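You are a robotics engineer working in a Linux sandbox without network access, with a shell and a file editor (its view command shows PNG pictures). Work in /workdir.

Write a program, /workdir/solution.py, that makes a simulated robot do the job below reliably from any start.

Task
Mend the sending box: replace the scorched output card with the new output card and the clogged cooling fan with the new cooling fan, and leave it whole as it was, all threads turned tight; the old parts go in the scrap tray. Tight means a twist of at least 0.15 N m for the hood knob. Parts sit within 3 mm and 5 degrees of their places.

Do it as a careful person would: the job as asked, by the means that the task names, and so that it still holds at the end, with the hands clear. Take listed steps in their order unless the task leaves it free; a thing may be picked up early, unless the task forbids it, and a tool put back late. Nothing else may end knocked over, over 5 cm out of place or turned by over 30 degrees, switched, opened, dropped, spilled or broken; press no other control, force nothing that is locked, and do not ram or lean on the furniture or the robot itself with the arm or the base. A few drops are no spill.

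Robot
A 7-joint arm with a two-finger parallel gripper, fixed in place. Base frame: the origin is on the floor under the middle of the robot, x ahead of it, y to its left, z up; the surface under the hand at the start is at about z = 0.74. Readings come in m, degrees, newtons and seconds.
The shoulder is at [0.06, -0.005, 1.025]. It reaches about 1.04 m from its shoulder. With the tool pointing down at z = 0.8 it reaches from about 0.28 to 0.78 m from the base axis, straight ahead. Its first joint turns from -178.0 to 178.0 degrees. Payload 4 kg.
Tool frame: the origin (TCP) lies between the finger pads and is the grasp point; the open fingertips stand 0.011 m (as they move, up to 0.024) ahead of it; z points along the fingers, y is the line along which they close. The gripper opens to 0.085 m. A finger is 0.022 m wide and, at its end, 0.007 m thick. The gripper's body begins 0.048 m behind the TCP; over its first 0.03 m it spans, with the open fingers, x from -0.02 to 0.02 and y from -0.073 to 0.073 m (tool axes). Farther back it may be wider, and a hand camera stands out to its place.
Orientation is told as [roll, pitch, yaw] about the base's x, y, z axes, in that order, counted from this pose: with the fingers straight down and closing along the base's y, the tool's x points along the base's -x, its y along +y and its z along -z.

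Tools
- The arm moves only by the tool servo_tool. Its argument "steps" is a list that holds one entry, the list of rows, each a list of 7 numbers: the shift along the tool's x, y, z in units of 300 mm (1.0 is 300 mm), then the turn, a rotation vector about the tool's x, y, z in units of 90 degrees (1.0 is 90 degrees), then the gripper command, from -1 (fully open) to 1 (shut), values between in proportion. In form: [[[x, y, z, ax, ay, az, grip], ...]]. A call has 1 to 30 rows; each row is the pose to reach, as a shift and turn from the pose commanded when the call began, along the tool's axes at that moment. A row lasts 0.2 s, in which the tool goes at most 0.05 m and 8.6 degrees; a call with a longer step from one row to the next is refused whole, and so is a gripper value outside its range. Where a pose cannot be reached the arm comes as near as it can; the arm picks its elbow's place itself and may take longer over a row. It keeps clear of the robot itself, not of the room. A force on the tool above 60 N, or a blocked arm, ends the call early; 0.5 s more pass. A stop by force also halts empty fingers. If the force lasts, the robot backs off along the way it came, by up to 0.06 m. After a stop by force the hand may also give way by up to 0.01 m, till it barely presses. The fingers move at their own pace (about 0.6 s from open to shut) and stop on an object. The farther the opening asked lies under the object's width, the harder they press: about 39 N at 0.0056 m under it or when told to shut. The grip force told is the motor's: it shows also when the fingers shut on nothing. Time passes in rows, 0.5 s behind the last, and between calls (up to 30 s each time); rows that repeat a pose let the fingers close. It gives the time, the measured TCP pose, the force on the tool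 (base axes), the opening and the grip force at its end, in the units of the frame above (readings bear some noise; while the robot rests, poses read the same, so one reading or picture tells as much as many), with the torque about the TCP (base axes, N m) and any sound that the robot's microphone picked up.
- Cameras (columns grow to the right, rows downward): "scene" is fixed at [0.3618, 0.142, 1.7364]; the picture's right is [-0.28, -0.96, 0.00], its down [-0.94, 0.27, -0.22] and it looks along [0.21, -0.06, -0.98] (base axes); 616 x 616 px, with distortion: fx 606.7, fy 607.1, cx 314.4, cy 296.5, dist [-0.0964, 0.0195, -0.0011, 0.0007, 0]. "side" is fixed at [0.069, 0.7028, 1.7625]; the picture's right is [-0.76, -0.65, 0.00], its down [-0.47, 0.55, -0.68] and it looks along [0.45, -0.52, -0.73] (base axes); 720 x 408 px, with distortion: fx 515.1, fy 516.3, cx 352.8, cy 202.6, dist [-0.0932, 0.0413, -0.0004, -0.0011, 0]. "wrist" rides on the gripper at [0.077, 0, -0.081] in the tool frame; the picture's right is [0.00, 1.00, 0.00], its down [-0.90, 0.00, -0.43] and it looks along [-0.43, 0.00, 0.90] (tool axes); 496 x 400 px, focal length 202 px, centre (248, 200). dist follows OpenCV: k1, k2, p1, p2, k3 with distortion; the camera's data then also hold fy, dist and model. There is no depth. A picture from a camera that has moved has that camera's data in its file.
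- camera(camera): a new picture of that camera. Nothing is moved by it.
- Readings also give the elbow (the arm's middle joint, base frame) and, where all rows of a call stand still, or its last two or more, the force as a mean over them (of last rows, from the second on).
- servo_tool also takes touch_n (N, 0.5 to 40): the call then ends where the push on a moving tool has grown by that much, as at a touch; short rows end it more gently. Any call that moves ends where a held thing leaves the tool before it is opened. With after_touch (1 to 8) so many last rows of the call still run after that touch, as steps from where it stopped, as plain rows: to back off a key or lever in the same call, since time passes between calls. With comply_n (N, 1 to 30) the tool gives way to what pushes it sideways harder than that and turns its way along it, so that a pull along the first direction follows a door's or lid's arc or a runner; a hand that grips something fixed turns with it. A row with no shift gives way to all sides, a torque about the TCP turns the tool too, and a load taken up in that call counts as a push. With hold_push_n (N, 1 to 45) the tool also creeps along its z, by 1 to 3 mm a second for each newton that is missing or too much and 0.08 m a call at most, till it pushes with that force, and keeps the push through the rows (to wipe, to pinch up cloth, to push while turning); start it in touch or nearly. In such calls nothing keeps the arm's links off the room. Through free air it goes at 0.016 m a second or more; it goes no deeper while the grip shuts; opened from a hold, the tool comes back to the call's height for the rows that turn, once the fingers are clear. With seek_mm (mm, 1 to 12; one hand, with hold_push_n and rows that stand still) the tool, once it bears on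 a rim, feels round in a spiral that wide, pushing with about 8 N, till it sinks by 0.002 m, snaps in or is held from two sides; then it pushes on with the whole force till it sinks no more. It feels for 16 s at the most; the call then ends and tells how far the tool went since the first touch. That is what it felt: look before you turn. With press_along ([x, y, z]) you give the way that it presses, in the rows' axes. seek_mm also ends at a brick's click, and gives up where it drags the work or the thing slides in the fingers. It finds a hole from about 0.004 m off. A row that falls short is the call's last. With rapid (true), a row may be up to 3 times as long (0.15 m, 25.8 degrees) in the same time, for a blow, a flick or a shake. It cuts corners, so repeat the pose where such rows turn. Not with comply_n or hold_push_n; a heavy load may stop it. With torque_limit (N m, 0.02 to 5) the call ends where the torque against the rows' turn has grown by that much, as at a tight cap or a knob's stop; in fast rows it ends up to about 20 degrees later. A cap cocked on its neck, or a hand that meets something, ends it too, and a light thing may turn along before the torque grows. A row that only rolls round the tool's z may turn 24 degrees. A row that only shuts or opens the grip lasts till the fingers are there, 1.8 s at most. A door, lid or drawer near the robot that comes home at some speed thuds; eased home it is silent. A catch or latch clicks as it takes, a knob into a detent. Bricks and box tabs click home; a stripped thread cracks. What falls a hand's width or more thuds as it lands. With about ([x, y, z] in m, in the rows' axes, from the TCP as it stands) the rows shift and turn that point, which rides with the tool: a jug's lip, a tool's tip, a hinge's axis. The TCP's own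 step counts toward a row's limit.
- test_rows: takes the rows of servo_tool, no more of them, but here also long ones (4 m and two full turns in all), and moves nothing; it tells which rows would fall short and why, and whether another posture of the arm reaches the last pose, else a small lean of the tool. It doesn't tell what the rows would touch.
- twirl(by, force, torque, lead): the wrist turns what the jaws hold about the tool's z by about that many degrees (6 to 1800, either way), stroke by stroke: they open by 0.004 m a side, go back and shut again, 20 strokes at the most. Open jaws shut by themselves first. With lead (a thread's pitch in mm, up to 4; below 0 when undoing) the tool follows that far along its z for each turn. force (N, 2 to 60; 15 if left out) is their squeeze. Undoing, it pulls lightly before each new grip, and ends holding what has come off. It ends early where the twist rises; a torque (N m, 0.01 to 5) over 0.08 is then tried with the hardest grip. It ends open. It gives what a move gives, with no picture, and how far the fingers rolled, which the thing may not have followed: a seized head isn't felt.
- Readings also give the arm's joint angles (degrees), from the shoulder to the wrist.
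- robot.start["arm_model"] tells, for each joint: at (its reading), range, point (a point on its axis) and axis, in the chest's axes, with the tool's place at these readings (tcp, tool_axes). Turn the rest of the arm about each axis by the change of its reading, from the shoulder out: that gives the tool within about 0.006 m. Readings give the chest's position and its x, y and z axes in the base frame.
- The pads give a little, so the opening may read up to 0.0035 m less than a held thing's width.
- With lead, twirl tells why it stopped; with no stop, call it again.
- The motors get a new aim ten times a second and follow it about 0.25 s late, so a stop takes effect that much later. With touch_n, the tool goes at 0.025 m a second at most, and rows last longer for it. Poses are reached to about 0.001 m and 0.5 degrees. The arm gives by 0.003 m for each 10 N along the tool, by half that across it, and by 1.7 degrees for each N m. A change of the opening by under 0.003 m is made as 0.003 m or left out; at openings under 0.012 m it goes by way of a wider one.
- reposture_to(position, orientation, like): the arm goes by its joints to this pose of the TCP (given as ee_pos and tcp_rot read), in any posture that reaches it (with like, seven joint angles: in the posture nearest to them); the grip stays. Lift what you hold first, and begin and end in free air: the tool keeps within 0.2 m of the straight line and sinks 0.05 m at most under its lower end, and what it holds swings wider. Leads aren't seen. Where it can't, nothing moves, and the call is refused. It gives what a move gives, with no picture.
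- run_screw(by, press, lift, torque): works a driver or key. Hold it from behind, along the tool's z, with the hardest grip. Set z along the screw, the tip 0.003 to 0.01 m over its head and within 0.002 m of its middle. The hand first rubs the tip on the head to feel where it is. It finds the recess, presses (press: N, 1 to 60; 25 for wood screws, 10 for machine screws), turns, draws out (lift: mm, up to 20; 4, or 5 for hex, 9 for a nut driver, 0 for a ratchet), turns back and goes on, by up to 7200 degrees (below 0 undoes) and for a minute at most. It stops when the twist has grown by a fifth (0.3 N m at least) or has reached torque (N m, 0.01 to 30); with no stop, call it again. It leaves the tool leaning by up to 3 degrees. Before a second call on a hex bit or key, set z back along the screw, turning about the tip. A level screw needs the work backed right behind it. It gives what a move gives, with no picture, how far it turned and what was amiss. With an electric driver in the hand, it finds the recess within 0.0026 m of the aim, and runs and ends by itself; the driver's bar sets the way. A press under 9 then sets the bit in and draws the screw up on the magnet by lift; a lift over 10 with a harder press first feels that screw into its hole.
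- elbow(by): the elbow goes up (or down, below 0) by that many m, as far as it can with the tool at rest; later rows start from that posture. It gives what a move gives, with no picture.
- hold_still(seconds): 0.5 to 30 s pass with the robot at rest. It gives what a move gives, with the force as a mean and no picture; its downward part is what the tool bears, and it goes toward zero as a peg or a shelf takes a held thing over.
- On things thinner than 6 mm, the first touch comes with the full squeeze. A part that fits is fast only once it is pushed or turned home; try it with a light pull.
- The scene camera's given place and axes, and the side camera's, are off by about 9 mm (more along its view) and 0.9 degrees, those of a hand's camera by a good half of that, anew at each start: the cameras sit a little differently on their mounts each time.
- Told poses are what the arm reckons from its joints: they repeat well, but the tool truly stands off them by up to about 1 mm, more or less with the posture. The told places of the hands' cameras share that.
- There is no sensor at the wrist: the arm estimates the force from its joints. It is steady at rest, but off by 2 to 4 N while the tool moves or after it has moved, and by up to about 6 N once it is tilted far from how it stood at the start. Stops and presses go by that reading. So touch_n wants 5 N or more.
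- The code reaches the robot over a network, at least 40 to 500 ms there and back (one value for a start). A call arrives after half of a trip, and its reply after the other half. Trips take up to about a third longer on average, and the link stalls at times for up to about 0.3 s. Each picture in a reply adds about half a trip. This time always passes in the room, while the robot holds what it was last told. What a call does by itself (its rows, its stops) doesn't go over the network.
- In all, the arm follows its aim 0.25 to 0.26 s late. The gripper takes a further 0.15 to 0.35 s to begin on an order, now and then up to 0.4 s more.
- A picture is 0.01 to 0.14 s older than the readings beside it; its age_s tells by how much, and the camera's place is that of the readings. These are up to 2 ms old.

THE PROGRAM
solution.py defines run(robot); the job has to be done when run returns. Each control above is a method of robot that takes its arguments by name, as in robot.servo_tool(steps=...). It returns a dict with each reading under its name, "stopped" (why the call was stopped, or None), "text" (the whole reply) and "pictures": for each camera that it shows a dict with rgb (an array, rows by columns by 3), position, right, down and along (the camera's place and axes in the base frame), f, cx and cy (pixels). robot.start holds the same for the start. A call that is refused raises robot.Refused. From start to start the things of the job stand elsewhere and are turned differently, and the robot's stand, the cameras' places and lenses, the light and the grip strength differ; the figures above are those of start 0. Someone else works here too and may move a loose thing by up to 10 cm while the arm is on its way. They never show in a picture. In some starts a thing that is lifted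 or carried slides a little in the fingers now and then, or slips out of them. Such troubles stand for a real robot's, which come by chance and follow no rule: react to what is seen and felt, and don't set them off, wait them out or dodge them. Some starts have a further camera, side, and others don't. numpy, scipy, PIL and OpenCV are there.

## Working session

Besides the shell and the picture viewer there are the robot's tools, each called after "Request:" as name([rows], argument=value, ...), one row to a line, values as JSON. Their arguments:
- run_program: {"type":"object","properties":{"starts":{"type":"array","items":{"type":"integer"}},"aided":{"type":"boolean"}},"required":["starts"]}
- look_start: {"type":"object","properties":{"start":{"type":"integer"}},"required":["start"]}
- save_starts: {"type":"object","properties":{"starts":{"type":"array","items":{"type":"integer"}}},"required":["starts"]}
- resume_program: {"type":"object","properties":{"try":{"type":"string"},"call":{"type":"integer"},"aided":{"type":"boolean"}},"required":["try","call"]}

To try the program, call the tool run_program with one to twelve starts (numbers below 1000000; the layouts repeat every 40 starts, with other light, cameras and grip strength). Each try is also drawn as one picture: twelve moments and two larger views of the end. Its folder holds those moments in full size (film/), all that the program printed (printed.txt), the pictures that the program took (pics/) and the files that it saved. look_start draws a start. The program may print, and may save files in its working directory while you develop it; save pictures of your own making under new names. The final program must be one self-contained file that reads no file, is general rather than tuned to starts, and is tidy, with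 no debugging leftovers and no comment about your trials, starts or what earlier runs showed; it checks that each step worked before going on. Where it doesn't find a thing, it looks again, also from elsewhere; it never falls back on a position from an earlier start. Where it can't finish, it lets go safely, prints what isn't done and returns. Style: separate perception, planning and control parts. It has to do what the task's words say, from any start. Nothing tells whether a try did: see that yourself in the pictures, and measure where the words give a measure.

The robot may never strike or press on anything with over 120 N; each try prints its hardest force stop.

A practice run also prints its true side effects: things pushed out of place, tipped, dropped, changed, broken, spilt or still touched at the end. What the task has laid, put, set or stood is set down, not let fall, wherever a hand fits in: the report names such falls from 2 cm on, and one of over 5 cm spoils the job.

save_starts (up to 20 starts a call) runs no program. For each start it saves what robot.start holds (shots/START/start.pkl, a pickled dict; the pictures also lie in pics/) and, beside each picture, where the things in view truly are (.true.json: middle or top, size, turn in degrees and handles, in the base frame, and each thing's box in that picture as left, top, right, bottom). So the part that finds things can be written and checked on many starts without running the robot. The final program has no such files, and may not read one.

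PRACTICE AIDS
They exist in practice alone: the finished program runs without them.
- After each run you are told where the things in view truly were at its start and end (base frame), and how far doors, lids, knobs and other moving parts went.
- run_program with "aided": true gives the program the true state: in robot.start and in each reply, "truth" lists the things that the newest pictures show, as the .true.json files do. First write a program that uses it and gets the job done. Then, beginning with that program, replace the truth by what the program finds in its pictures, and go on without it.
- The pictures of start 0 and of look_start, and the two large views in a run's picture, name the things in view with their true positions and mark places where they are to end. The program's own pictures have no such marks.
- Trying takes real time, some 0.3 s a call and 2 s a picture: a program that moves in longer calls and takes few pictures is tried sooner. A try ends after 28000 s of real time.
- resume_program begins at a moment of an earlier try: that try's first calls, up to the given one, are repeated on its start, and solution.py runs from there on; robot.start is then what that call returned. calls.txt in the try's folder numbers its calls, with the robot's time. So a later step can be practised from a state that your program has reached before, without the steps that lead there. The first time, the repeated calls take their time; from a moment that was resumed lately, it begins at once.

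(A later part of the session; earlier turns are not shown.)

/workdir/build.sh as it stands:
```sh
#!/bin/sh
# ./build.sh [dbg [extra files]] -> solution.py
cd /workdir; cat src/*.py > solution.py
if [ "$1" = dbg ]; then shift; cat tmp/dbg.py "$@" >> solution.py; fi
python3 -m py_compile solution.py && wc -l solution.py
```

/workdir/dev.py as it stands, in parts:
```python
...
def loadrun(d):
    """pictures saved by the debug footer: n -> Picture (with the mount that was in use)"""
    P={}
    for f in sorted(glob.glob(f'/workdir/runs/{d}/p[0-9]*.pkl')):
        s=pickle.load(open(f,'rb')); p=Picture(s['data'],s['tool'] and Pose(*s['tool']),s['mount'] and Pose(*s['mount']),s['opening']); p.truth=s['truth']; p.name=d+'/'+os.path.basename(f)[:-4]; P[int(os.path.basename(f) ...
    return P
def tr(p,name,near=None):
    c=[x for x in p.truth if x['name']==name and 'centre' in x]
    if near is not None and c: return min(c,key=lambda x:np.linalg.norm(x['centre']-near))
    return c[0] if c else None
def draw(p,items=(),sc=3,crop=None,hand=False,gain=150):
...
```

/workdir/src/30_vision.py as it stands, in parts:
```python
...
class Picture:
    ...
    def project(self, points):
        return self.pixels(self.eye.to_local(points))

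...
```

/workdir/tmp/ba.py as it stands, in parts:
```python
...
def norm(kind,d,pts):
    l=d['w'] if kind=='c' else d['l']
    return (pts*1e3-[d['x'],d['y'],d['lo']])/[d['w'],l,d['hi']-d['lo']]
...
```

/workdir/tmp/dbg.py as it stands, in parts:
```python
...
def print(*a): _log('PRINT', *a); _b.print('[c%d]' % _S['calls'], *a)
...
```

```bash
cd /workdir && tail -32 runs/025_start1/log.txt | cut -c1-300; cat runs/025_start1/printed.txt | tail; ./build.sh dbg
```

```text
c10 t552 fit_knob>fetch>pick_up>take>grip>close_on>set_opening [0.494, 0.0131, 0.7652] [0.0, 0.0, 178.5] F [-0.3, 0.2, 1.7] w 0.0281 37.2 q -5.1 30.9 -8.8 
c11 t555 fit_knob>fetch>pick_up>take>lift [0.4938, 0.0129, 0.7935] [-0.1, 0.0, 178.5] F [1.3, -1.3, 0.3] w 0.0281 37.1 q -5.7 35.1 -8.4 
c12 t558 fit_knob>hover>go [0.6247, 0.0317, 0.8823] [-0.1, -0.1, 179.1] F [-0.6, -1.6, 0.2] w 0.0281 36.7 q -5.8 63.4 -7.1 
c13 PIC 4 fit_knob>hover
    fit measure_box [624.5  31.7 738.6] y-0.9 t0.1 x [-0.18 -0.    0.27  0.06 -0.05  0.11] supp 0.97 n 333
c14 t560 fit_knob>start_knob [0.6251, 0.0635, 0.8742] [-0.1, -0.1, 179.1] F [0.3, -2.6, 1.3] w 0.0281 37.1 q -5.7 62.6 -10.2 
c15 t566 fit_knob>start_knob>feel [0.6254, 0.0633, 0.8521] [-0.1, -0.1, 179.0] F [0.3, -2.0, 2.3] w 0.0281 36.7 q -5.5 59.8 -10.3 stopped in row 26: TOUCH
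    height_over -0.4 off [-31.62   0.46]
c16 t568 fit_knob>start_knob [0.6253, 0.0631, 0.8681] [-0.1, -0.1, 179.0] F [-0.3, -1.4, -1.4] w 0.0281 36.6 q -5.6 61.9 -10.2 
c17 t570 fit_knob>start_knob>hover [0.6247, 0.0315, 0.8679] [-0.1, -0.1, 179.1] F [0.2, -0.7, 1.0] w 0.0281 36.8 q -5.6 61.4 -7.1 
c18 PIC 5 fit_knob>start_knob>hover
    fit measure_box [624.2  31.6 738.4] y-0.8 t0.1 x [-0.31 -0.14  0.05  0.07 -0.02  0.02] supp 0.97 n 341
    pose_in_hand KNOB [ 0.2  0.1 18.3] moved [0.17 0.11 0.04] rot [-0.    0.01  0.  ] supp 1.00 n 28 spread [0.14 0.1  0.1 ] 0.0s
c19 t571 fit_knob>start_knob [0.6246, 0.0314, 0.8657] [-0.1, -0.1, 179.0] F [0.0, -2.0, 1.3] w 0.0281 36.8 q -5.5 61.1 -7.1 
c20 t574 fit_knob>start_knob>feel [0.6237, 0.0315, 0.8581] [-0.1, -0.2, 179.1] F [0.7, -1.6, 1.2] w 0.0281 37.3 q -5.5 60.1 -7.0 stopped in row 13: TOUCH
    height_over 6.0 off [ 0.17 -0.32]
c21 t637 fit_knob>twirl [0.6244, 0.0309, 0.8538] [0.7, 0.5, -11.0] F [1.8, -1.4, 0.9] w 0.0422 0.1 q 44.4 67.6 -168.1 fingers rolled: 910.0 | strokes: 6
c22 t709 fit_knob>twirl [0.6244, 0.0314, 0.8503] [0.3, -0.4, -11.3] F [1.3, -2.7, 1.2] w 0.0414 0.0 q 45.3 66.0 -167.9 fingers rolled: 900.0 | strokes: 6
c23 t760 fit_knob>twirl [0.6249, 0.0317, 0.8514] [-0.4, 0.6, 152.6] F [0.7, -1.6, -0.1] w 0.041 0.1 q 5.4 57.7 -27.2 fingers rolled: 373.0 | strokes: 5 | stopped: the twist at the wrist rose to the torque asked for
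c24 t772 fit_knob>twirl [0.625, 0.0316, 0.8515] [-0.3, 0.6, 146.9] F [0.9, -1.5, 0.0] w 0.041 0.1 q 7.0 57.9 -32.1 fingers rolled: 1.0 | strokes: 2 | stopped: the twist at the wrist rose to the torque asked for
    height_over -0.6 off [0.21 1.16]
c25 t774 fit_knob>let_go>set_opening [0.625, 0.0316, 0.8516] [-0.3, 0.6, 146.9] F [0.8, -1.5, 0.0] w 0.0505 0.0 q 7.0 57.9 -32.1 
c26 t776 fit_knob>let_go [0.6242, 0.0318, 0.8966] [-0.3, 0.6, 146.9] F [0.5, -3.1, -1.3] w 0.0505 0.0 q 7.3 64.0 -32.5 
c27 t777 fit_knob>check_seated>find_box>look_from>go [0.6241, 0.0318, 0.9087] [-0.1, 0.0, 133.8] F [0.4, -3.0, 0.0] w 0.0851 0.1 q 10.6 67.0 -43.8 
c28 PIC 6 fit_knob>check_seated>find_box>look_from
c29 t781 fit_knob>check_seated>find_box>look_from>go [0.6246, 0.0314, 0.9082] [0.1, -0.1, -126.3] F [1.3, -1.3, 0.6] w 0.0851 0.0 q -13.8 67.3 43.5 
c30 PIC 7 fit_knob>check_seated>find_box>look_from
    fit measure_box [624.3  32.6 738.6] y-0.7 t0.4 x [ 0.09  0.99  0.21  0.1  -0.36  0.15] supp 0.96 n 683
    fit check_seated [624.   31.8 833.9] y-90.9 t0.2 x [-0.31 -0.78  0.04  0.03  0.21 -0.21] supp 1.00 n 34
=== done screw the hood knob on tight c30
PRINT The box is mended.
c31 t782 finish>go [0.6241, 0.0318, 1.0186] [0.1, -0.1, -126.3] F [0.9, -2.2, 1.1] w 0.0851 0.0 q -14.3 84.3 45.0 
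[c30] The box is mended.
1984 solution.py
```

View /workdir/runs/025_start1/film.png

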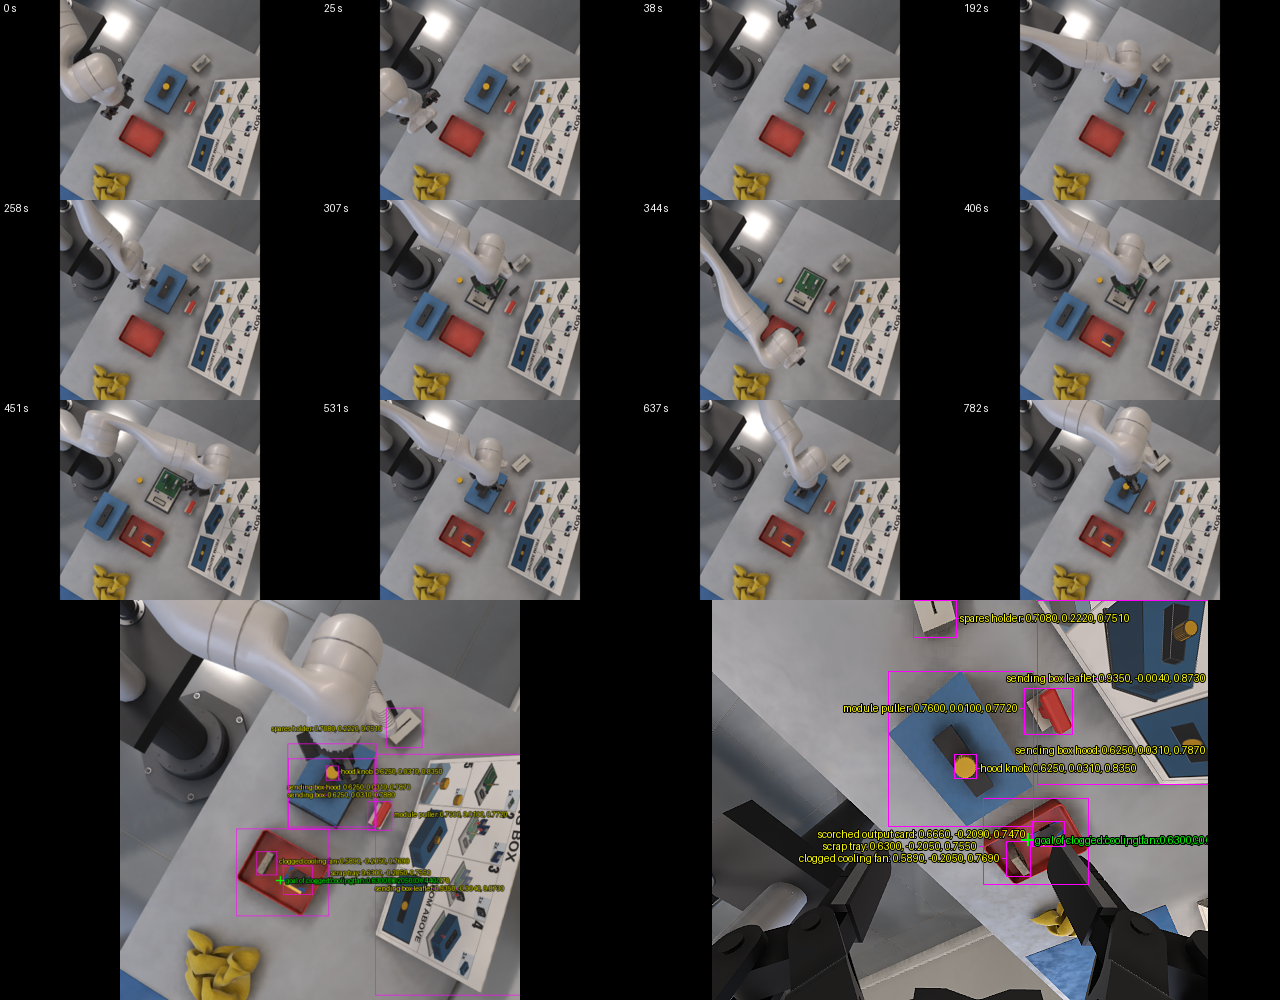

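```bash
cd /workdir; cat > tmp/v1.py <<'E'
from dev import *
best=None
for d in sorted(glob.glob('/workdir/runs/024_*')):
    P=loadrun(os.path.basename(d))
    for n,p in P.items():
        t=tr(p,'sending box leaflet') if p.truth else None
        if t and p.tool is not None:
            c=p.project(np.array(t['centre'])); 
            s=np.linalg.norm(c-p.centre)/100+np.linalg.norm(p.eye.p-t['centre'])*5
            if best is None or s<best[0]: best=(s,p)
p=best[1]; print(p.name); cv2.imwrite('/workdir/tmp/a.png',draw(p,[],sc=2.5))
E
./py tmp/v1.py; ls tmp/*leaf* 2>/dev/null
```

```text
024_start1/p037
```

View /workdir/tmp/a.png

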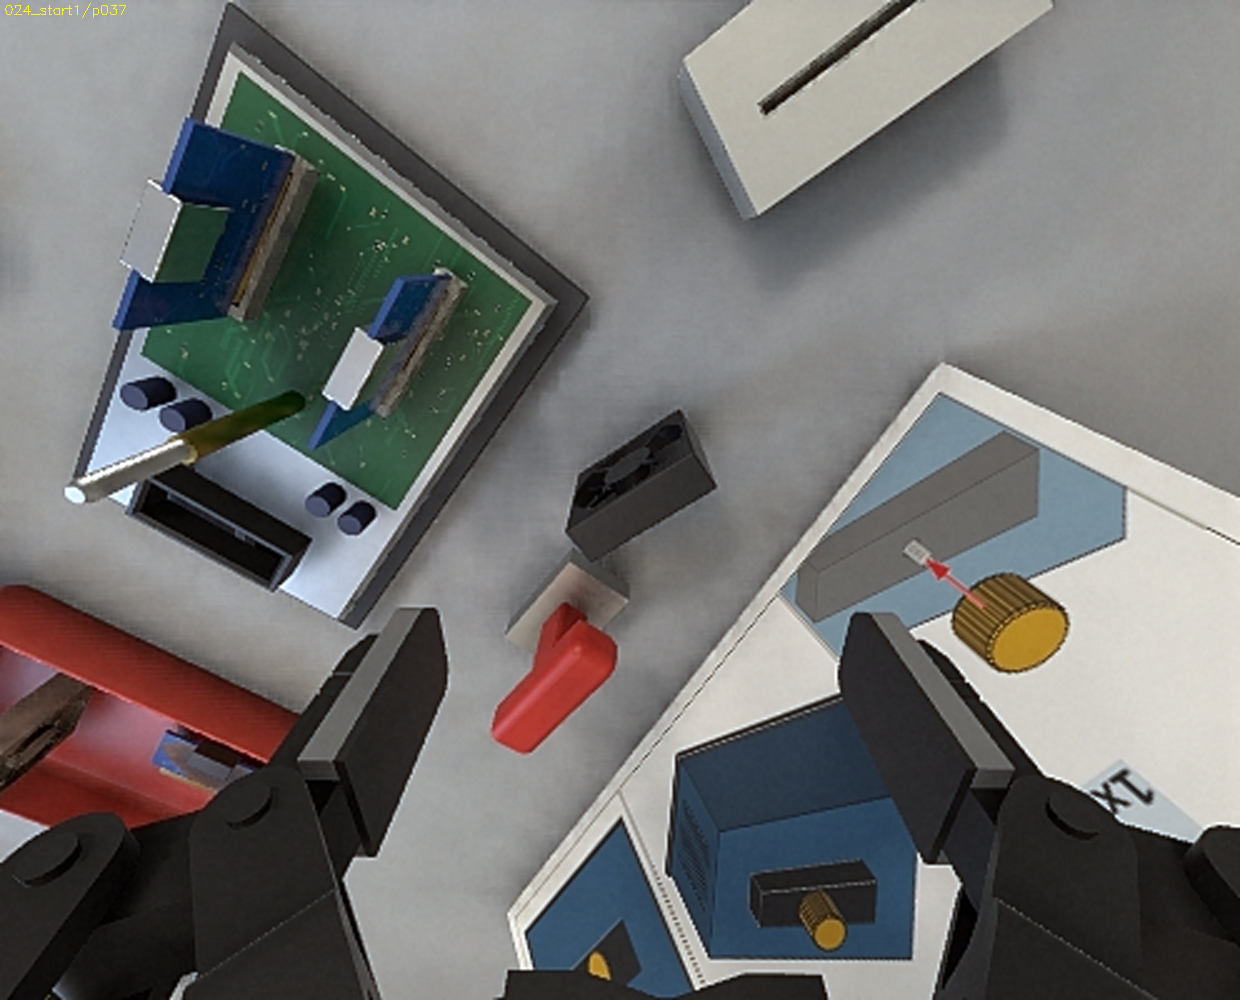

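Request:
run_program(starts=[44,46,47,48,50,53], aided=true)

```text
start 44: the program ran to its end; ended at 858 s after 228 calls; force stops 0; side effects: none; picture: runs/026_start44/film.png
truly, at the start (base frame, m): cooling fan middle [0.791, 0.216, 0.765], turned 128.0 degrees; sending box hood middle [0.725, 0.03, 0.787], turned -90.0 degrees; output card middle [0.656, 0.248, 0.766], turned -101.0 degrees; hood knob middle [0.725, 0.03, 0.835], turned -90.0 degrees; scrap tray top [0.73, -0.205, 0.744], turned -90.0 degrees; scrap tray middle [0.73, -0.205, 0.755], turned -90.0 degrees; cloth middle [0.712, -0.47, 0.762], its own corners [[0.605, -0.424, 0.745], [0.656, -0.494, 0.741], [0.756, -0.557, 0.741], [0.717, -0.411, 0.742]], 23% lying open
truly, at the end (base frame, m): cooling fan middle [0.725, -0.032, 0.78], turned -89.0 degrees; sending box hood middle [0.725, 0.029, 0.787], turned -89.0 degrees; output card middle [0.698, 0.075, 0.779], turned -90.0 degrees; hood knob middle [0.724, 0.03, 0.835], turned -135.0 degrees; scorched output card middle [0.765, -0.203, 0.747], turned -178.0 degrees; clogged cooling fan middle [0.692, -0.206, 0.769], turned 0.0 degrees; scrap tray top [0.73, -0.205, 0.744], turned -90.0 degrees; sending box middle [0.724, 0.03, 0.788], turned -89.0 degrees; module puller middle [0.86, 0.01, 0.772], turned 180.0 degrees; spares holder middle [0.656, 0.248, 0.751], turned -101.0 degrees; scrap tray middle [0.73, -0.205, 0.755], turned -90.0 degrees; sending box leaflet middle [1.022, -0.032, 0.873], turned -87.0 degrees
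[c185] screw the hood knob on tight: the hood knob is no longer where it was
[c227] The box is mended.

start 46: the program ran to its end; ended at 867 s after 231 calls; force stops 0; side effects: none; picture: runs/026_start46/film.png
truly, at the start (base frame, m): cooling fan middle [0.485, 0.197, 0.765], turned -8.0 degrees; sending box hood middle [0.675, 0.03, 0.787], turned -90.0 degrees; output card middle [0.663, 0.212, 0.766], turned -93.0 degrees; hood knob middle [0.675, 0.03, 0.835], turned -90.0 degrees; scrap tray top [0.68, -0.205, 0.744], turned -90.0 degrees; sending box middle [0.675, 0.03, 0.788], turned -90.0 degrees; spares holder middle [0.662, 0.212, 0.751], turned -93.0 degrees
truly, at the end (base frame, m): cooling fan middle [0.674, -0.032, 0.78], turned -89.0 degrees; sending box hood middle [0.674, 0.03, 0.787], turned -90.0 degrees; output card middle [0.648, 0.076, 0.779], turned -90.0 degrees; hood knob middle [0.674, 0.03, 0.835], turned -110.0 degrees; scorched output card middle [0.718, -0.201, 0.747], turned -180.0 degrees; clogged cooling fan middle [0.643, -0.205, 0.769], turned 0.0 degrees; scrap tray top [0.68, -0.205, 0.744], turned -90.0 degrees; sending box middle [0.674, 0.03, 0.788], turned -90.0 degrees; module puller middle [0.81, 0.01, 0.772], turned 180.0 degrees; spares holder middle [0.663, 0.212, 0.751], turned -92.0 degrees; sending box leaflet middle [0.954, 0.019, 0.873], turned -93.0 degrees; scrap tray middle [0.68, -0.205, 0.755], turned -90.0 degrees
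[c47] take off the hood: the held thing slipped out of the fingers
[c230] The box is mended.

start 47: the program ran to its end; ended at 830 s after 206 calls; force stops 0; side effects: none; picture: runs/026_start47/film.png
truly, at the start (base frame, m): cooling fan middle [0.54, 0.089, 0.765], turned -66.0 degrees; sending box hood middle [0.675, 0.03, 0.787], turned -90.0 degrees; output card middle [0.744, 0.254, 0.766], turned -114.0 degrees; hood knob middle [0.675, 0.03, 0.835], turned -90.0 degrees; scrap tray top [0.68, -0.205, 0.744], turned -90.0 degrees; sending box middle [0.675, 0.03, 0.788], turned -90.0 degrees; spares holder middle [0.743, 0.254, 0.751], turned -114.0 degrees
truly, at the end (base frame, m): cooling fan middle [0.674, -0.032, 0.78], turned -89.0 degrees; sending box hood middle [0.674, 0.029, 0.787], turned -89.0 degrees; output card middle [0.648, 0.076, 0.779], turned -89.0 degrees; hood knob middle [0.674, 0.03, 0.835], turned -68.0 degrees; scorched output card middle [0.718, -0.204, 0.747], turned 180.0 degrees; clogged cooling fan middle [0.642, -0.205, 0.769], turned 0.0 degrees; scrap tray top [0.68, -0.205, 0.744], turned -90.0 degrees; sending box middle [0.674, 0.03, 0.788], turned -89.0 degrees; module puller middle [0.81, 0.01, 0.772], turned 180.0 degrees; sending box leaflet middle [0.968, 0.085, 0.873], turned -88.0 degrees; spares holder middle [0.743, 0.254, 0.751], turned -114.0 degrees; scrap tray middle [0.68, -0.205, 0.755], turned -90.0 degrees
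[c205] The box is mended.

start 48: the program ran to its end; ended at 797 s after 208 calls; force stops 0; side effects: none; picture: runs/026_start48/film.png
truly, at the start (base frame, m): cooling fan middle [0.459, 0.087, 0.765], turned -29.0 degrees; sending box hood middle [0.625, 0.03, 0.787], turned -90.0 degrees; output card middle [0.786, 0.217, 0.766], turned -92.0 degrees; hood knob middle [0.625, 0.03, 0.835], turned -90.0 degrees; scrap tray top [0.63, -0.205, 0.744], turned -90.0 degrees; sending box middle [0.625, 0.03, 0.788], turned -90.0 degrees
truly, at the end (base frame, m): cooling fan middle [0.625, -0.032, 0.78], turned -89.0 degrees; sending box hood middle [0.624, 0.03, 0.787], turned -89.0 degrees; output card middle [0.598, 0.075, 0.778], turned -89.0 degrees; hood knob middle [0.624, 0.03, 0.835], turned 84.0 degrees; scorched output card middle [0.669, -0.205, 0.747], turned -176.0 degrees; clogged cooling fan middle [0.593, -0.206, 0.769], turned 0.0 degrees; scrap tray top [0.63, -0.205, 0.744], turned -90.0 degrees; sending box middle [0.624, 0.03, 0.788], turned -89.0 degrees; module puller middle [0.76, 0.01, 0.772], turned 180.0 degrees; scrap tray middle [0.63, -0.205, 0.755], turned -90.0 degrees; spares holder middle [0.786, 0.217, 0.751], turned -92.0 degrees; sending box leaflet middle [0.928, -0.067, 0.873], turned -84.0 degrees
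[c207] The box is mended.

start 50: the program ran to its end; ended at 860 s after 244 calls; force stops 0; side effects: none; picture: runs/026_start50/film.png
truly, at the start (base frame, m): cooling fan middle [0.39, -0.066, 0.765], turned -63.0 degrees; sending box hood middle [0.575, -0.07, 0.787], turned -90.0 degrees; output card middle [0.524, 0.137, 0.766], turned -83.0 degrees; hood knob middle [0.575, -0.07, 0.835], turned -90.0 degrees; scrap tray top [0.58, -0.305, 0.744], turned -90.0 degrees; spares holder middle [0.523, 0.137, 0.751], turned -83.0 degrees
truly, at the end (base frame, m): cooling fan middle [0.575, -0.133, 0.78], turned -89.0 degrees; sending box hood middle [0.575, -0.071, 0.787], turned -90.0 degrees; output card middle [0.548, -0.025, 0.779], turned 90.0 degrees; hood knob middle [0.575, -0.07, 0.835], turned 89.0 degrees; scorched output card middle [0.618, -0.306, 0.747], turned 0.0 degrees; clogged cooling fan middle [0.541, -0.306, 0.769], turned 0.0 degrees; scrap tray top [0.58, -0.305, 0.744], turned -90.0 degrees; sending box middle [0.575, -0.07, 0.788], turned -90.0 degrees; module puller middle [0.71, -0.09, 0.772], turned 180.0 degrees; spares holder middle [0.523, 0.137, 0.751], turned -83.0 degrees; sending box leaflet middle [0.862, -0.031, 0.873], turned -93.0 degrees; scrap tray middle [0.58, -0.305, 0.755], turned -90.0 degrees
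[c54] tell the scorched card from the sound one: the two cards look alike
[c243] The box is mended.

start 53: the program ran to its end; ended at 882 s after 226 calls; force stops 0; side effects: none; picture: runs/026_start53/film.png
truly, at the start (base frame, m): cooling fan middle [0.515, -0.026, 0.765], turned 126.0 degrees; sending box hood middle [0.675, -0.12, 0.787], turned -90.0 degrees; output card middle [0.701, 0.065, 0.766], turned -100.0 degrees; hood knob middle [0.675, -0.12, 0.835], turned -90.0 degrees; scrap tray top [0.68, -0.355, 0.744], turned -90.0 degrees
truly, at the end (base frame, m): cooling fan middle [0.675, -0.182, 0.78], turned 90.0 degrees; sending box hood middle [0.675, -0.12, 0.787], turned -90.0 degrees; output card middle [0.648, -0.074, 0.78], turned 90.0 degrees; hood knob middle [0.674, -0.12, 0.835], turned -84.0 degrees; scorched output card middle [0.643, -0.354, 0.747], turned -1.0 degrees; clogged cooling fan middle [0.718, -0.356, 0.769], turned 0.0 degrees; scrap tray top [0.68, -0.355, 0.744], turned -90.0 degrees; sending box middle [0.674, -0.12, 0.788], turned -90.0 degrees; module puller middle [0.81, -0.14, 0.772], turned 180.0 degrees; spares holder middle [0.701, 0.065, 0.751], turned -101.0 degrees; scrap tray middle [0.68, -0.355, 0.755], turned -90.0 degrees; sending box leaflet middle [0.999, -0.184, 0.873], turned -89.0 degrees
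[c147] fit the new fan: the arm fell short of its goal
[c225] The box is mended.
```

```bash
cd /workdir && cat tmp/lg.sh; grep -n -B14 -A22 'PRINT screw' runs/026_start44/log.txt | cut -c1-250; echo; grep -n -B12 -A14 'PRINT tell' runs/026_start50/log.txt | cut -c1-200; grep -h card_blueness runs/02[46]*/log.txt | awk '{printf "%s ", $2}'
```

```text
#!/bin/sh
# tmp/lg.sh rundir from to : log lines between call numbers
awk -v a=$2 -v b=$3 '/^c[0-9]+ /{n=substr($1,2)+0} n>=a && n<=b' /workdir/runs/$1/log.txt | grep -v "look_from>go\|PIC.*look_from" | sed 's/ q [-0-9. ]* \([a-z]\)/ \1/; s/ q [-0-9. ]*$//' | cut -c1-${4:-200}
252-c179 PIC 51 fit_hood>check_seated>find_box>look_from
253-    fit measure_box [725.1  29.3 739.1] y0.8 t0.2 x [ 0.53 -0.47 -0.1  -0.21 -0.06 -0.01] supp 0.99 n 622
254-    fit check_seated [725.1  29.3 746.1] y0.8 t0.4 x [ 0.01 -0.07 -0.09 -0.39 -0.07  0.01] supp 1.00 n 427
255-=== done put the hood back c179
256-c180 t573 fit_knob>fetch>find>inspect>look_from>go [0.5956, 0.0102, 0.8506] [0.1, 0.1, -178.5] F [-1.2, -0.5, 1.0] w 0.0851 0.0 q -0.4 54.8 0.2 
257-c181 PIC 52 fit_knob>fetch>find>inspect>look_from
258-c182 t577 fit_knob>fetch>find>inspect>look_from>go [0.596, 0.01, 0.8502] [0.1, 0.0, 61.5] F [1.2, -0.6, -0.6] w 0.0851 0.0 q 30.7 58.7 -100.2 
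259-c183 PIC 53 fit_knob>fetch>find>inspect>look_from
260-    search KNOB [595.6   9.9 747.2] y0.2 t0.0 score 0.99 supp 0.92 0.2s
261-    plan_move hood knob hold 0 dislike 0 yaw -180 lean [0. 0.] 0.0s
262-c184 t582 fit_knob>fetch>pick_up>take>reach_for>go [0.5955, 0.0103, 0.8108] [0.0, -0.1, -179.8] F [-0.8, -0.5, 1.2] w 0.0504 0.1 q -0.3 49.9 -1.0 
263-c185 PIC 54 fit_knob>fetch>pick_up>take>reach_for>confirm
264-    fit <genexpr> [595.6   9.9 747.2] y-89.8 t0.0 x [0. 0. 0. 0. 0. 0.] supp 0.00 n 30
265-    fit <genexpr> [595.5   9.8 746.8] y-89.8 t0.0 x [-0.1  -0.04 -0.32  0.    0.    0.03] supp 0.57 n 82
266:PRINT screw the hood knob on tight: the hood knob is no longer where it was
267-c186 t584 fit_knob>fetch>find>inspect>look_from>go [0.5954, 0.0103, 0.8475] [0.0, 0.0, -178.4] F [0.2, -1.3, -1.3] w 0.0851 0.0 q -0.7 54.6 0.1 
268-c187 PIC 55 fit_knob>fetch>find>inspect>look_from
269-c188 t588 fit_knob>fetch>find>inspect>look_from>go [0.5957, 0.0102, 0.8477] [0.0, -0.3, 61.8] F [0.7, 0.8, 0.5] w 0.0851 0.0 q 30.5 57.9 -99.8 
270-c189 PIC 56 fit_knob>fetch>find>inspect>look_from
271-    search KNOB None 0.1s
272-    search KNOB None 0.1s
273-    search_tumbled KNOB [597.7  43.4 793. ] y-138.1 t88.1 score 0.31 supp 0.18 1.5s
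274-c190 t592 fit_knob>fetch>find>look_from>go [0.5955, 0.01, 0.9099] [0.1, -0.2, 71.6] F [0.2, 0.8, -1.2] w 0.0851 0.1 q 29.8 66.0 -93.6 
275-c191 PIC 57 fit_knob>fetch>find>look_from
276-c192 t595 fit_knob>fetch>find>look_from>go [0.5957, 0.0099, 0.9095] [0.0, -0.1, 146.6] F [0.6, 0.7, -1.0] w 0.0851 0.1 q 10.8 63.8 -28.7 
277-c193 PIC 58 fit_knob>fetch>find>look_from
278-c194 t598 fit_knob>fetch>find>look_from>go [0.5955, 0.0102, 0.9096] [-0.1, -0.1, -143.4] F [1.1, -0.3, 0.5] w 0.0851 0.1 q -7.1 63.7 31.9 
279-c195 PIC 59 fit_knob>fetch>find>look_from
280-c196 t601 fit_knob>fetch>find>look_from>go [0.5957, 0.0101, 0.9096] [0.2, -0.2, -68.5] F [1.4, -0.6, 0.0] w 0.0851 0.1 q -26.0 65.0 96.7 
281-c197 PIC 60 fit_knob>fetch>find>look_from
282-    fit measure_box [724.6  29.4 739. ] y0.8 t0.4 x [-0.43  0.07 -0.2  -0.21  0.29 -0.02] supp 1.00 n 1239
283-    search KNOB [609.9  82.9 746.7] y0.4 t0.0 score 1.00 supp 0.87 0.5s
284-    search_tumbled KNOB [609.7  83.6 745.9] y-176.8 t6.7 score 1.00 supp 0.88 3.0s
285-c198 t608 fit_knob>fetch>find>inspect>look_from>go [0.6099, 0.0825, 0.8464] [0.0, 0.2, -155.8] F [0.7, -0.3, -1.5] w 0.0851 0.0 q -2.8 56.7 14.2 
286-c199 PIC 61 fit_knob>fetch>find>inspect>look_from
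287-c200 t612 fit_knob>fetch>find>inspect>look_from>go [0.61, 0.0828, 0.8466] [0.2, 0.1, 84.1] F [2.0, 0.6, -0.5] w 0.0851 0.1 q 27.8 60.4 -87.6 
288-c201 PIC 62 fit_knob>fetch>find>inspect>look_from

67-c48 t296 take_off_hood>put_aside>park>lower>feel [0.4063, -0.3057, 0.8317] [-0.1, 0.0, 90.1] F [0.9, 0.4, -1.8] w 0.0301 43.7 q 22.9 45.8 -31.2 stopped in row 21: TOUCH
68-    height_over -0.2 off [-0.13  0.23]
69-c49 t297 take_off_hood>put_aside>park>let_go>set_opening [0.4063, -0.3057, 0.8318] [-0.1, 0.0, 90.1] F [0.8, 0.3, 1.0] w 0.0524 0.0 q 22.9 45.8 -31.2 
70-c50 t299 take_off_hood>put_aside>park>let_go [0.4063, -0.3053, 0.8768] [-0.1, 0.0, 90.1] F [-0.1, 1.7, -1.0] w 0.0524 0.0 q 24.8 52.5 -33.2 
71-=== done take off the hood c50
72-c51 t302 inspect_inside>look_from>go [0.6046, -0.0705, 0.8882] [0.2, 0.0, 147.8] F [-0.7, 1.2, 0.4] w 0.0851 0.1 q 8.9 62.3 -20.0 
73-c52 PIC 16 inspect_inside>look_from
74-c53 t304 inspect_inside>look_from>go [0.6045, -0.0708, 0.8891] [-0.1, -0.1, -162.1] F [0.5, 1.2, -0.5] w 0.0851 0.1 q -3.9 62.3 23.3 
75-c54 PIC 17 inspect_inside>look_from
76-    search BOX [579.3 -70.3 738.7] y-0.0 t0.0 score 0.66 supp 0.56 3.4s
77-    card_blueness 0.19 0.0s
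78-    card_blueness 0.11 0.0s
79:PRINT tell the scorched card from the sound one: the two cards look alike
80-c55 t308 inspect_inside>look_from>go [0.6097, -0.0709, 0.8886] [-0.1, -0.2, -162.2] F [-1.6, 1.4, -0.5] w 0.0851 0.1 q -3.9 63.0 23.3 
81-c56 PIC 18 inspect_inside>look_from
82-c57 t311 inspect_inside>look_from>go [0.6094, -0.0703, 0.8892] [-0.1, 0.1, 148.3] F [-0.4, 0.3, 0.1] w 0.0851 0.1 q 8.6 62.6 -19.5 
83-c58 PIC 19 inspect_inside>look_from
84-    search BOX [574.  -70.2 738.7] y-0.0 t0.0 score 0.63 supp 0.81 3.5s
85-    card_blueness 0.12 0.0s
86-    card_blueness 1.00 0.0s
87-=== done tell the scorched card from the sound one c58
88-c59 t316 scrap>locate>find_box>look_from>go [0.5742, -0.0703, 0.909] [0.0, 0.1, 122.5] F [-0.8, 0.0, -0.3] w 0.0851 0.0 q 15.6 61.9 -41.5 
89-c60 PIC 20 scrap>locate>find_box>look_from
90-c61 t320 scrap>locate>find_box>look_from>go [0.5741, -0.0704, 0.9091] [0.0, -0.1, -137.2] F [0.0, 1.1, 1.0] w 0.0851 0.1 q -10.1 61.9 45.3 
91-c62 PIC 21 scrap>locate>find_box>look_from
92-    fit measure_box [574.2 -70.4 738.7] y-0.0 t0.0 x [ 0.23 -0.21 -0.07  0.   -0.02  0.01] supp 1.00 n 564
93-    plan_move scorched card hold 0 dislike 29 yaw 90 lean [ 0. -0.] 0.4s
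0.08 1.00 0.08 1.00 0.08 1.00 0.07 1.00 0.11 1.00 0.10 0.99 0.19 0.11 0.12 1.00 0.09 1.00 
```

```bash
cd /workdir && grep -n -B10 -A32 'PRINT take off the hood' runs/026_start46/log.txt | cut -c1-250; echo; grep -n -B22 -A22 'PRINT fit the new fan' runs/026_start53/log.txt | cut -c1-290
```

```text
57-    plan_move hood hold 0 dislike 7 yaw -90 lean [ 0. -0.] 0.0s
58-c40 t288 take_off_hood>put_aside>pick_up>take>reach_for>go [0.6741, 0.03, 0.8837] [-0.1, -0.1, -89.6] F [-1.1, -0.6, 0.6] w 0.052 0.1 q -14.4 71.1 80.7 
59-c41 PIC 15 take_off_hood>put_aside>pick_up>take>reach_for>confirm
60-    fit measure_box [674.2  30.5 738.6] y0.1 t0.1 x [-0.33  0.03  0.08 -0.09  0.08 -0.04] supp 0.98 n 272
61-c42 t290 take_off_hood>put_aside>pick_up>take>reach_for>close_in [0.6741, 0.0304, 0.868] [-0.1, -0.1, -89.7] F [-0.5, -0.9, 0.1] w 0.052 0.2 q -14.3 69.0 80.4 
62-c43 t292 take_off_hood>put_aside>pick_up>take>reach_for>close_in>feel [0.6739, 0.0308, 0.8381] [0.0, -0.1, -89.7] F [-0.9, 1.0, 0.5] w 0.052 0.0 q -14.0 65.1 80.0 
63-c44 t293 take_off_hood>put_aside>pick_up>take>reach_for>close_in>move [0.6737, 0.0308, 0.8379] [-0.1, -0.1, -89.7] F [-0.9, 1.0, 0.6] w 0.052 0.0 q -14.0 65.1 80.0 
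64-c45 t294 take_off_hood>put_aside>pick_up>take>grip>close_on>set_opening [0.674, 0.0308, 0.838] [-0.1, -0.1, -89.7] F [0.8, 0.6, 0.1] w 0.0299 30.3 q -14.0 65.2 80.0 
65-c46 t297 take_off_hood>put_aside>pick_up>take>lift [0.6742, 0.03, 0.8661] [-0.1, -0.1, -89.7] F [-1.1, -0.7, -2.8] w 0.0299 30.8 q -14.4 68.7 80.4 
66-c47 t299 take_off_hood>put_aside>park>lower>go [0.6736, 0.0306, 0.931] [0.0, -0.1, -89.7] F [-0.6, -0.1, -0.3] w 0.0 25.4 q -14.9 77.6 81.2 stopped in row 4: the held thing left the tool
67:PRINT take off the hood: the held thing slipped out of the fingers
68-c48 t301 empty_hand>let_go>set_opening [0.6736, 0.0305, 0.9312] [0.0, -0.1, -89.7] F [-0.4, -0.3, -0.2] w 0.0525 0.0 q -14.9 77.7 81.2 
69-c49 t303 empty_hand>let_go [0.6735, 0.0306, 0.9761] [0.0, -0.1, -89.7] F [-1.3, -1.2, -0.5] w 0.0525 0.0 q -15.1 84.7 81.9 
70-c50 t305 take_off_hood>put_aside>locate>find>look_from>go [0.6738, 0.0299, 1.018] [0.2, -0.1, -66.8] F [0.0, 0.6, -1.3] w 0.0853 0.0 q -19.6 91.8 103.9 
71-c51 PIC 16 take_off_hood>put_aside>locate>find>look_from
72-c52 t308 take_off_hood>put_aside>locate>find>look_from>go [0.674, 0.0303, 1.0183] [-0.3, 0.1, -141.6] F [1.1, 1.3, -0.7] w 0.0853 0.1 q -5.6 91.8 34.0 
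73-c53 PIC 17 take_off_hood>put_aside>locate>find>look_from
74-c54 t311 take_off_hood>put_aside>locate>find>look_from>go [0.6732, 0.0304, 1.0188] [0.0, 0.1, 148.2] F [0.5, 1.0, -2.0] w 0.0853 0.1 q 7.9 91.5 -31.9 
75-c55 PIC 18 take_off_hood>put_aside>locate>find>look_from
76-c56 t314 take_off_hood>put_aside>locate>find>look_from>go [0.674, 0.0304, 1.0188] [-0.1, 0.0, 73.5] F [-0.7, -0.5, -0.4] w 0.0853 0.0 q 22.0 92.3 -102.0 
77-c57 PIC 19 take_off_hood>put_aside>locate>find>look_from
78-    search HOOD [674.5  30.3 745.3] y180.0 t0.0 score 1.00 supp 1.00 1.2s
79-    search_tumbled HOOD [674.4  30.3 745.7] y180.0 t0.2 score 1.00 supp 1.00 2.8s
80-c58 t320 take_off_hood>put_aside>locate>find>inspect>look_from>go [0.6742, 0.0302, 0.8955] [0.2, -0.2, 93.0] F [-0.3, 0.6, -0.6] w 0.0853 0.2 q 17.0 73.2 -81.7 
81-c59 PIC 20 take_off_hood>put_aside>locate>find>inspect>look_from
82-c60 t325 take_off_hood>put_aside>locate>find>inspect>look_from>go [0.6742, 0.0302, 0.8955] [0.0, -0.3, -146.9] F [0.2, 0.2, -0.6] w 0.0853 0.0 q -9.9 72.7 25.8 
83-c61 PIC 21 take_off_hood>put_aside>locate>find>inspect>look_from
84-    search HOOD [674.6  30.4 745.5] y-0.0 t0.0 score 1.00 supp 0.99 1.1s
85-    search HOOD [674.6  30.4 745.5] y-0.0 t0.0 score 1.00 supp 0.99 0.8s
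86-    search_tumbled HOOD [674.6  30.4 745.6] y-0.1 t0.1 score 1.00 supp 0.99 1.4s
87-    plan_move hood hold 0 dislike 7 yaw -90 lean [0.03 0.02] 0.0s
88-c62 t331 take_off_hood>put_aside>pick_up>take>reach_for>go [0.6742, 0.0306, 0.8831] [0.0, -0.2, -89.9] F [-0.7, -0.8, -0.5] w 0.0525 0.0 q -22.3 71.8 76.6 
89-c63 PIC 22 take_off_hood>put_aside>pick_up>take>reach_for>confirm
90-    fit <genexpr> [674.4  30.4 745.7] y-0.0 t0.0 x [-0.15  0.05  0.26 -0.02  0.03  0.  ] supp 0.98 n 272
91-    fit <genexpr> [674.5  30.4 745.6] y-0.0 t0.0 x [-0.06  0.03  0.09  0.    0.02  0.02] supp 0.99 n 1531
92-c64 t333 take_off_hood>put_aside>pick_up>take>reach_for>close_in [0.674, 0.0303, 0.8682] [0.0, -0.2, -89.9] F [0.4, 0.9, -0.5] w 0.0525 0.1 q -22.1 69.9 76.3 
93-c65 t335 take_off_hood>put_aside>pick_up>take>reach_for>close_in>feel [0.6744, 0.0306, 0.8385] [0.0, -0.2, -89.9] F [0.2, 0.1, 0.2] w 0.0525 0.1 q -21.6 66.2 75.7 
94-c66 t336 take_off_hood>put_aside>pick_up>take>reach_for>close_in>move [0.6744, 0.0305, 0.8386] [0.0, -0.2, -89.9] F [0.3, 0.1, 0.1] w 0.0525 0.1 q -21.6 66.2 75.7 
95-c67 t338 take_off_hood>put_aside>pick_up>take>grip>close_on>set_opening [0.6742, 0.0303, 0.8376] [-0.1, 0.0, -89.8] F [2.8, 1.8, -0.1] w 0.0299 30.9 q -21.7 66.3 76.0 
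96-c68 t341 take_off_hood>put_aside>pick_up>take>lift [0.6745, 0.0303, 0.8663] [-0.2, 0.0, -89.9] F [1.0, -0.2, -3.9] w 0.0299 31.0 q -22.1 69.9 76.5 
97-c69 t348 take_off_hood>put_aside>park>lower>go [0.5211, -0.1844, 0.9457] [0.1, 0.0, 105.7] F [0.1, 0.1, -2.6] w 0.0299 30.8 q 16.6 65.6 -44.7 
98-c70 t350 take_off_hood>put_aside>park>lower>go [0.5069, -0.2051, 0.865] [0.2, 0.1, 90.3] F [0.1, 0.0, -1.9] w 0.0299 30.9 q 19.2 53.4 -53.2 
99-c71 t355 take_off_hood>put_aside>park>lower>feel [0.5061, -0.2056, 0.8309] [0.2, 0.1, 90.3] F [0.5, 0.4, -2.3] w 0.0299 30.8 q 18.2 48.5 -52.1 stopped in row 20: TOUCH

189-c133 PIC 39 fit_part>fetch>pick_up>take>reach_for>confirm
190-    fit <genexpr> [516.7 -26.3 763.9] y-143.8 t0.0 x [-0.11 -0.15  0.3   0.   -0.   -0.06] supp 1.00 n 68
191-    fit <genexpr> [516.7 -26.1 763.7] y-143.7 t0.0 x [-0.09 -0.03  0.08  0.   -0.01 -0.  ] supp 1.00 n 176
192-c134 t479 fit_part>fetch>pick_up>take>reach_for>close_in [0.5166, -0.026, 0.8167] [0.1, -0.1, 126.3] F [0.9, -0.1, -0.7] w 0.0659 0.0 q -2.1 41.4 -52.0 
193-c135 t481 fit_part>fetch>pick_up>take>reach_for>close_in>feel [0.5166, -0.0256, 0.7864] [0.2, -0.1, 126.3] F [0.0, -1.1, -0.8] w 0.0659 0.0 q -1.7 37.1 -52.0 
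194-c136 t482 fit_part>fetch>pick_up>take>reach_for>close_in>move [0.5168, -0.0259, 0.7866] [0.1, -0.1, 126.3] F [0.1, -1.1, -0.8] w 0.0659 0.0 q -1.7 37.0 -52.0 
195-c137 t485 fit_part>fetch>pick_up>take>grip>close_on>set_opening [0.5167, -0.0259, 0.7867] [0.2, -0.1, 126.3] F [0.1, -1.1, -0.9] w 0.0499 30.5 q -1.7 37.1 -52.0 
196-c138 t488 fit_part>fetch>pick_up>take>lift [0.5171, -0.0263, 0.8144] [0.1, -0.1, 126.3] F [0.7, -0.6, -0.7] w 0.0499 30.8 q -3.1 41.1 -52.8 
197-c139 t492 fit_part>hover>go [0.6764, -0.1822, 0.8473] [-0.1, 0.1, 90.5] F [1.0, -0.1, -1.4] w 0.0499 30.5 q 7.5 70.1 -69.5 
198-c140 PIC 40 fit_part>hover
199-    fit measure_box [ 676.3 -119.6  738.4] y0.4 t0.1 x [ 0.1   0.6  -0.49 -0.06 -0.04  0.07] supp 1.00 n 157
200-    pose_in_hand NEW_FAN [-0.2 -0.  22.8] moved [-0.45 -0.04 -0.22] rot [ 0.3   0.09 -0.25] supp 0.84 n 44 spread [0.3  0.43 0.69] 0.0s
201-c141 t495 fit_part>hover [0.6765, -0.1816, 0.8208] [0.3, -0.2, 90.0] F [0.1, -0.2, -0.9] w 0.0499 31.0 q 7.5 67.9 -69.7 
202-c142 PIC 41 fit_part>hover
203-    fit measure_box [ 676.2 -119.6  738.4] y0.4 t0.1 x [-0.05  0.03 -0.5  -0.08 -0.03 -0.  ] supp 1.00 n 158
204-c143 t496 fit_part [0.6765, -0.182, 0.8188] [0.3, -0.2, 90.0] F [-0.9, -0.3, 0.0] w 0.0499 30.6 q 7.5 67.7 -69.7 
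205-c144 t498 fit_part>sink_fan>feel [0.6766, -0.182, 0.8139] [0.3, -0.2, 90.0] F [0.2, -1.0, -1.4] w 0.0499 30.1 q 7.5 67.1 -69.6 stopped in row 6: TOUCH
206-    height_over 12.2 off [0.14 0.13]
207-c145 t516 fit_part>sink_fan>seek [0.6753, -0.1814, 0.8017] [0.4, 0.6, 90.9] F [-1.8, -1.0, 9.1] w 0.0499 30.9 q 8.5 65.2 -68.9 the tool went since the first touch: [-0.0013, 0.0002, 0.0001]
208-    height_over -0.0 off [ 1.47 -0.16]
209-c146 t518 fit_part>let_go>set_opening [0.6752, -0.1813, 0.8016] [0.4, 0.7, 90.8] F [-1.3, -1.2, -0.5] w 0.0659 0.0 q 8.5 65.1 -69.0 
210-c147 t521 fit_part>let_go [0.6739, -0.1811, 0.8403] [0.8, 0.4, 90.8] F [0.2, -0.9, -0.6] w 0.0659 0.0 q 8.7 70.3 -69.0 
211:PRINT fit the new fan: the arm fell short of its goal
212-c148 t523 fit_part>fetch>find>inspect>look_from>go [0.6756, -0.1812, 0.8786] [0.2, 0.1, 118.9] F [-0.2, 0.3, -0.5] w 0.0848 0.1 q 2.8 74.4 -43.5 
213-c149 PIC 42 fit_part>fetch>find>inspect>look_from
214-c150 t527 fit_part>fetch>find>inspect>look_from>go [0.6745, -0.1818, 0.8791] [0.1, 0.2, -121.1] F [0.8, 0.0, -0.1] w 0.0848 0.0 q -21.5 75.2 66.3 
215-c151 PIC 43 fit_part>fetch>find>inspect>look_from
216-    search NEW_FAN [ 695.5 -187.1  746.4] y4.1 t90.0 score 0.22 supp 0.70 0.3s
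217-    search NEW_FAN [ 695.5 -187.1  746.4] y4.1 t90.0 score 0.22 supp 0.70 0.3s
218-    search_tumbled NEW_FAN [ 675.7 -182.6  779. ] y-179.5 t1.1 score 0.53 supp 1.00 0.8s
219-    plan_move new fan hold 0 dislike 3 yaw 91 lean [-1.07 -0.08] 0.1s
220-c152 t535 fit_part>fetch>pick_up>take>reach_for>go [0.6749, -0.1814, 0.8466] [0.1, 0.8, 90.7] F [0.8, -0.2, 0.4] w 0.0659 0.0 q 10.1 69.8 -68.7 
221-c153 PIC 44 fit_part>fetch>pick_up>take>reach_for>confirm
222-    fit <genexpr> [ 675.5 -182.6  779.2] y-179.7 t1.1 x [-0.23  0.07  0.14  0.02 -0.   -0.18] supp 0.83 n 35
223-    fit <genexpr> [ 675.6 -182.6  779.1] y-179.6 t1.2 x [-0.13  0.01  0.1  -0.08 -0.04 -0.09] supp 0.93 n 90
224-c154 t537 fit_part>fetch>pick_up>take>reach_for>close_in [0.6748, -0.1814, 0.8317] [-0.2, 1.1, 90.2] F [0.1, 0.1, -0.3] w 0.0659 0.1 q 10.2 67.2 -69.1 
225-c155 t539 fit_part>fetch>pick_up>take>reach_for>close_in>feel [0.6751, -0.1819, 0.8017] [-0.2, 1.1, 90.2] F [-0.1, -0.9, -0.6] w 0.0659 0.0 q 10.1 63.9 -68.8 
226-c156 t540 fit_part>fetch>pick_up>take>reach_for>close_in>move [0.6754, -0.1818, 0.8025] [-0.3, 1.1, 90.2] F [0.0, -1.0, -0.7] w 0.0659 0.0 q 10.1 63.8 -68.8 
227-c157 t542 fit_part>fetch>pick_up>take>grip>close_on>set_opening [0.6755, -0.1819, 0.8026] [-0.3, 1.1, 90.2] F [-0.6, -0.7, 2.0] w 0.0499 30.1 q 10.1 63.9 -68.8 
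228-c158 t545 fit_part>fetch>pick_up>take>lift [0.6752, -0.182, 0.8301] [-0.3, 1.1, 90.2] F [0.6, -1.4, -0.3] w 0.0499 31.0 q 10.4 67.0 -68.9 
229-c159 t547 fit_part>hover [0.6771, -0.1811, 0.8476] [0.0, 0.3, 90.3] F [0.6, -1.0, -1.4] w 0.0499 31.0 q 10.2 70.6 -68.8 
230-c160 PIC 45 fit_part>hover
231-    fit measure_box [ 675.9 -119.9  738.6] y0.1 t0.1 x [-0.38 -0.29 -0.3  -0.05 -0.04 -0.26] supp 1.00 n 158
232-    pose_in_hand NEW_FAN [-0.3  0.2 23.6] moved [-0.54  0.18  0.11] rot [ 0.02 -0.87 -0.05] supp 0.81 n 43 spread [0.31 0.51 0.94] 0.0s
233-c161 t549 fit_part>hover [0.6768, -0.1818, 0.8226] [-0.1, 0.9, 90.2] F [0.3, -0.4, -1.8] w 0.0499 30.5 q 10.4 66.9 -68.8 
```

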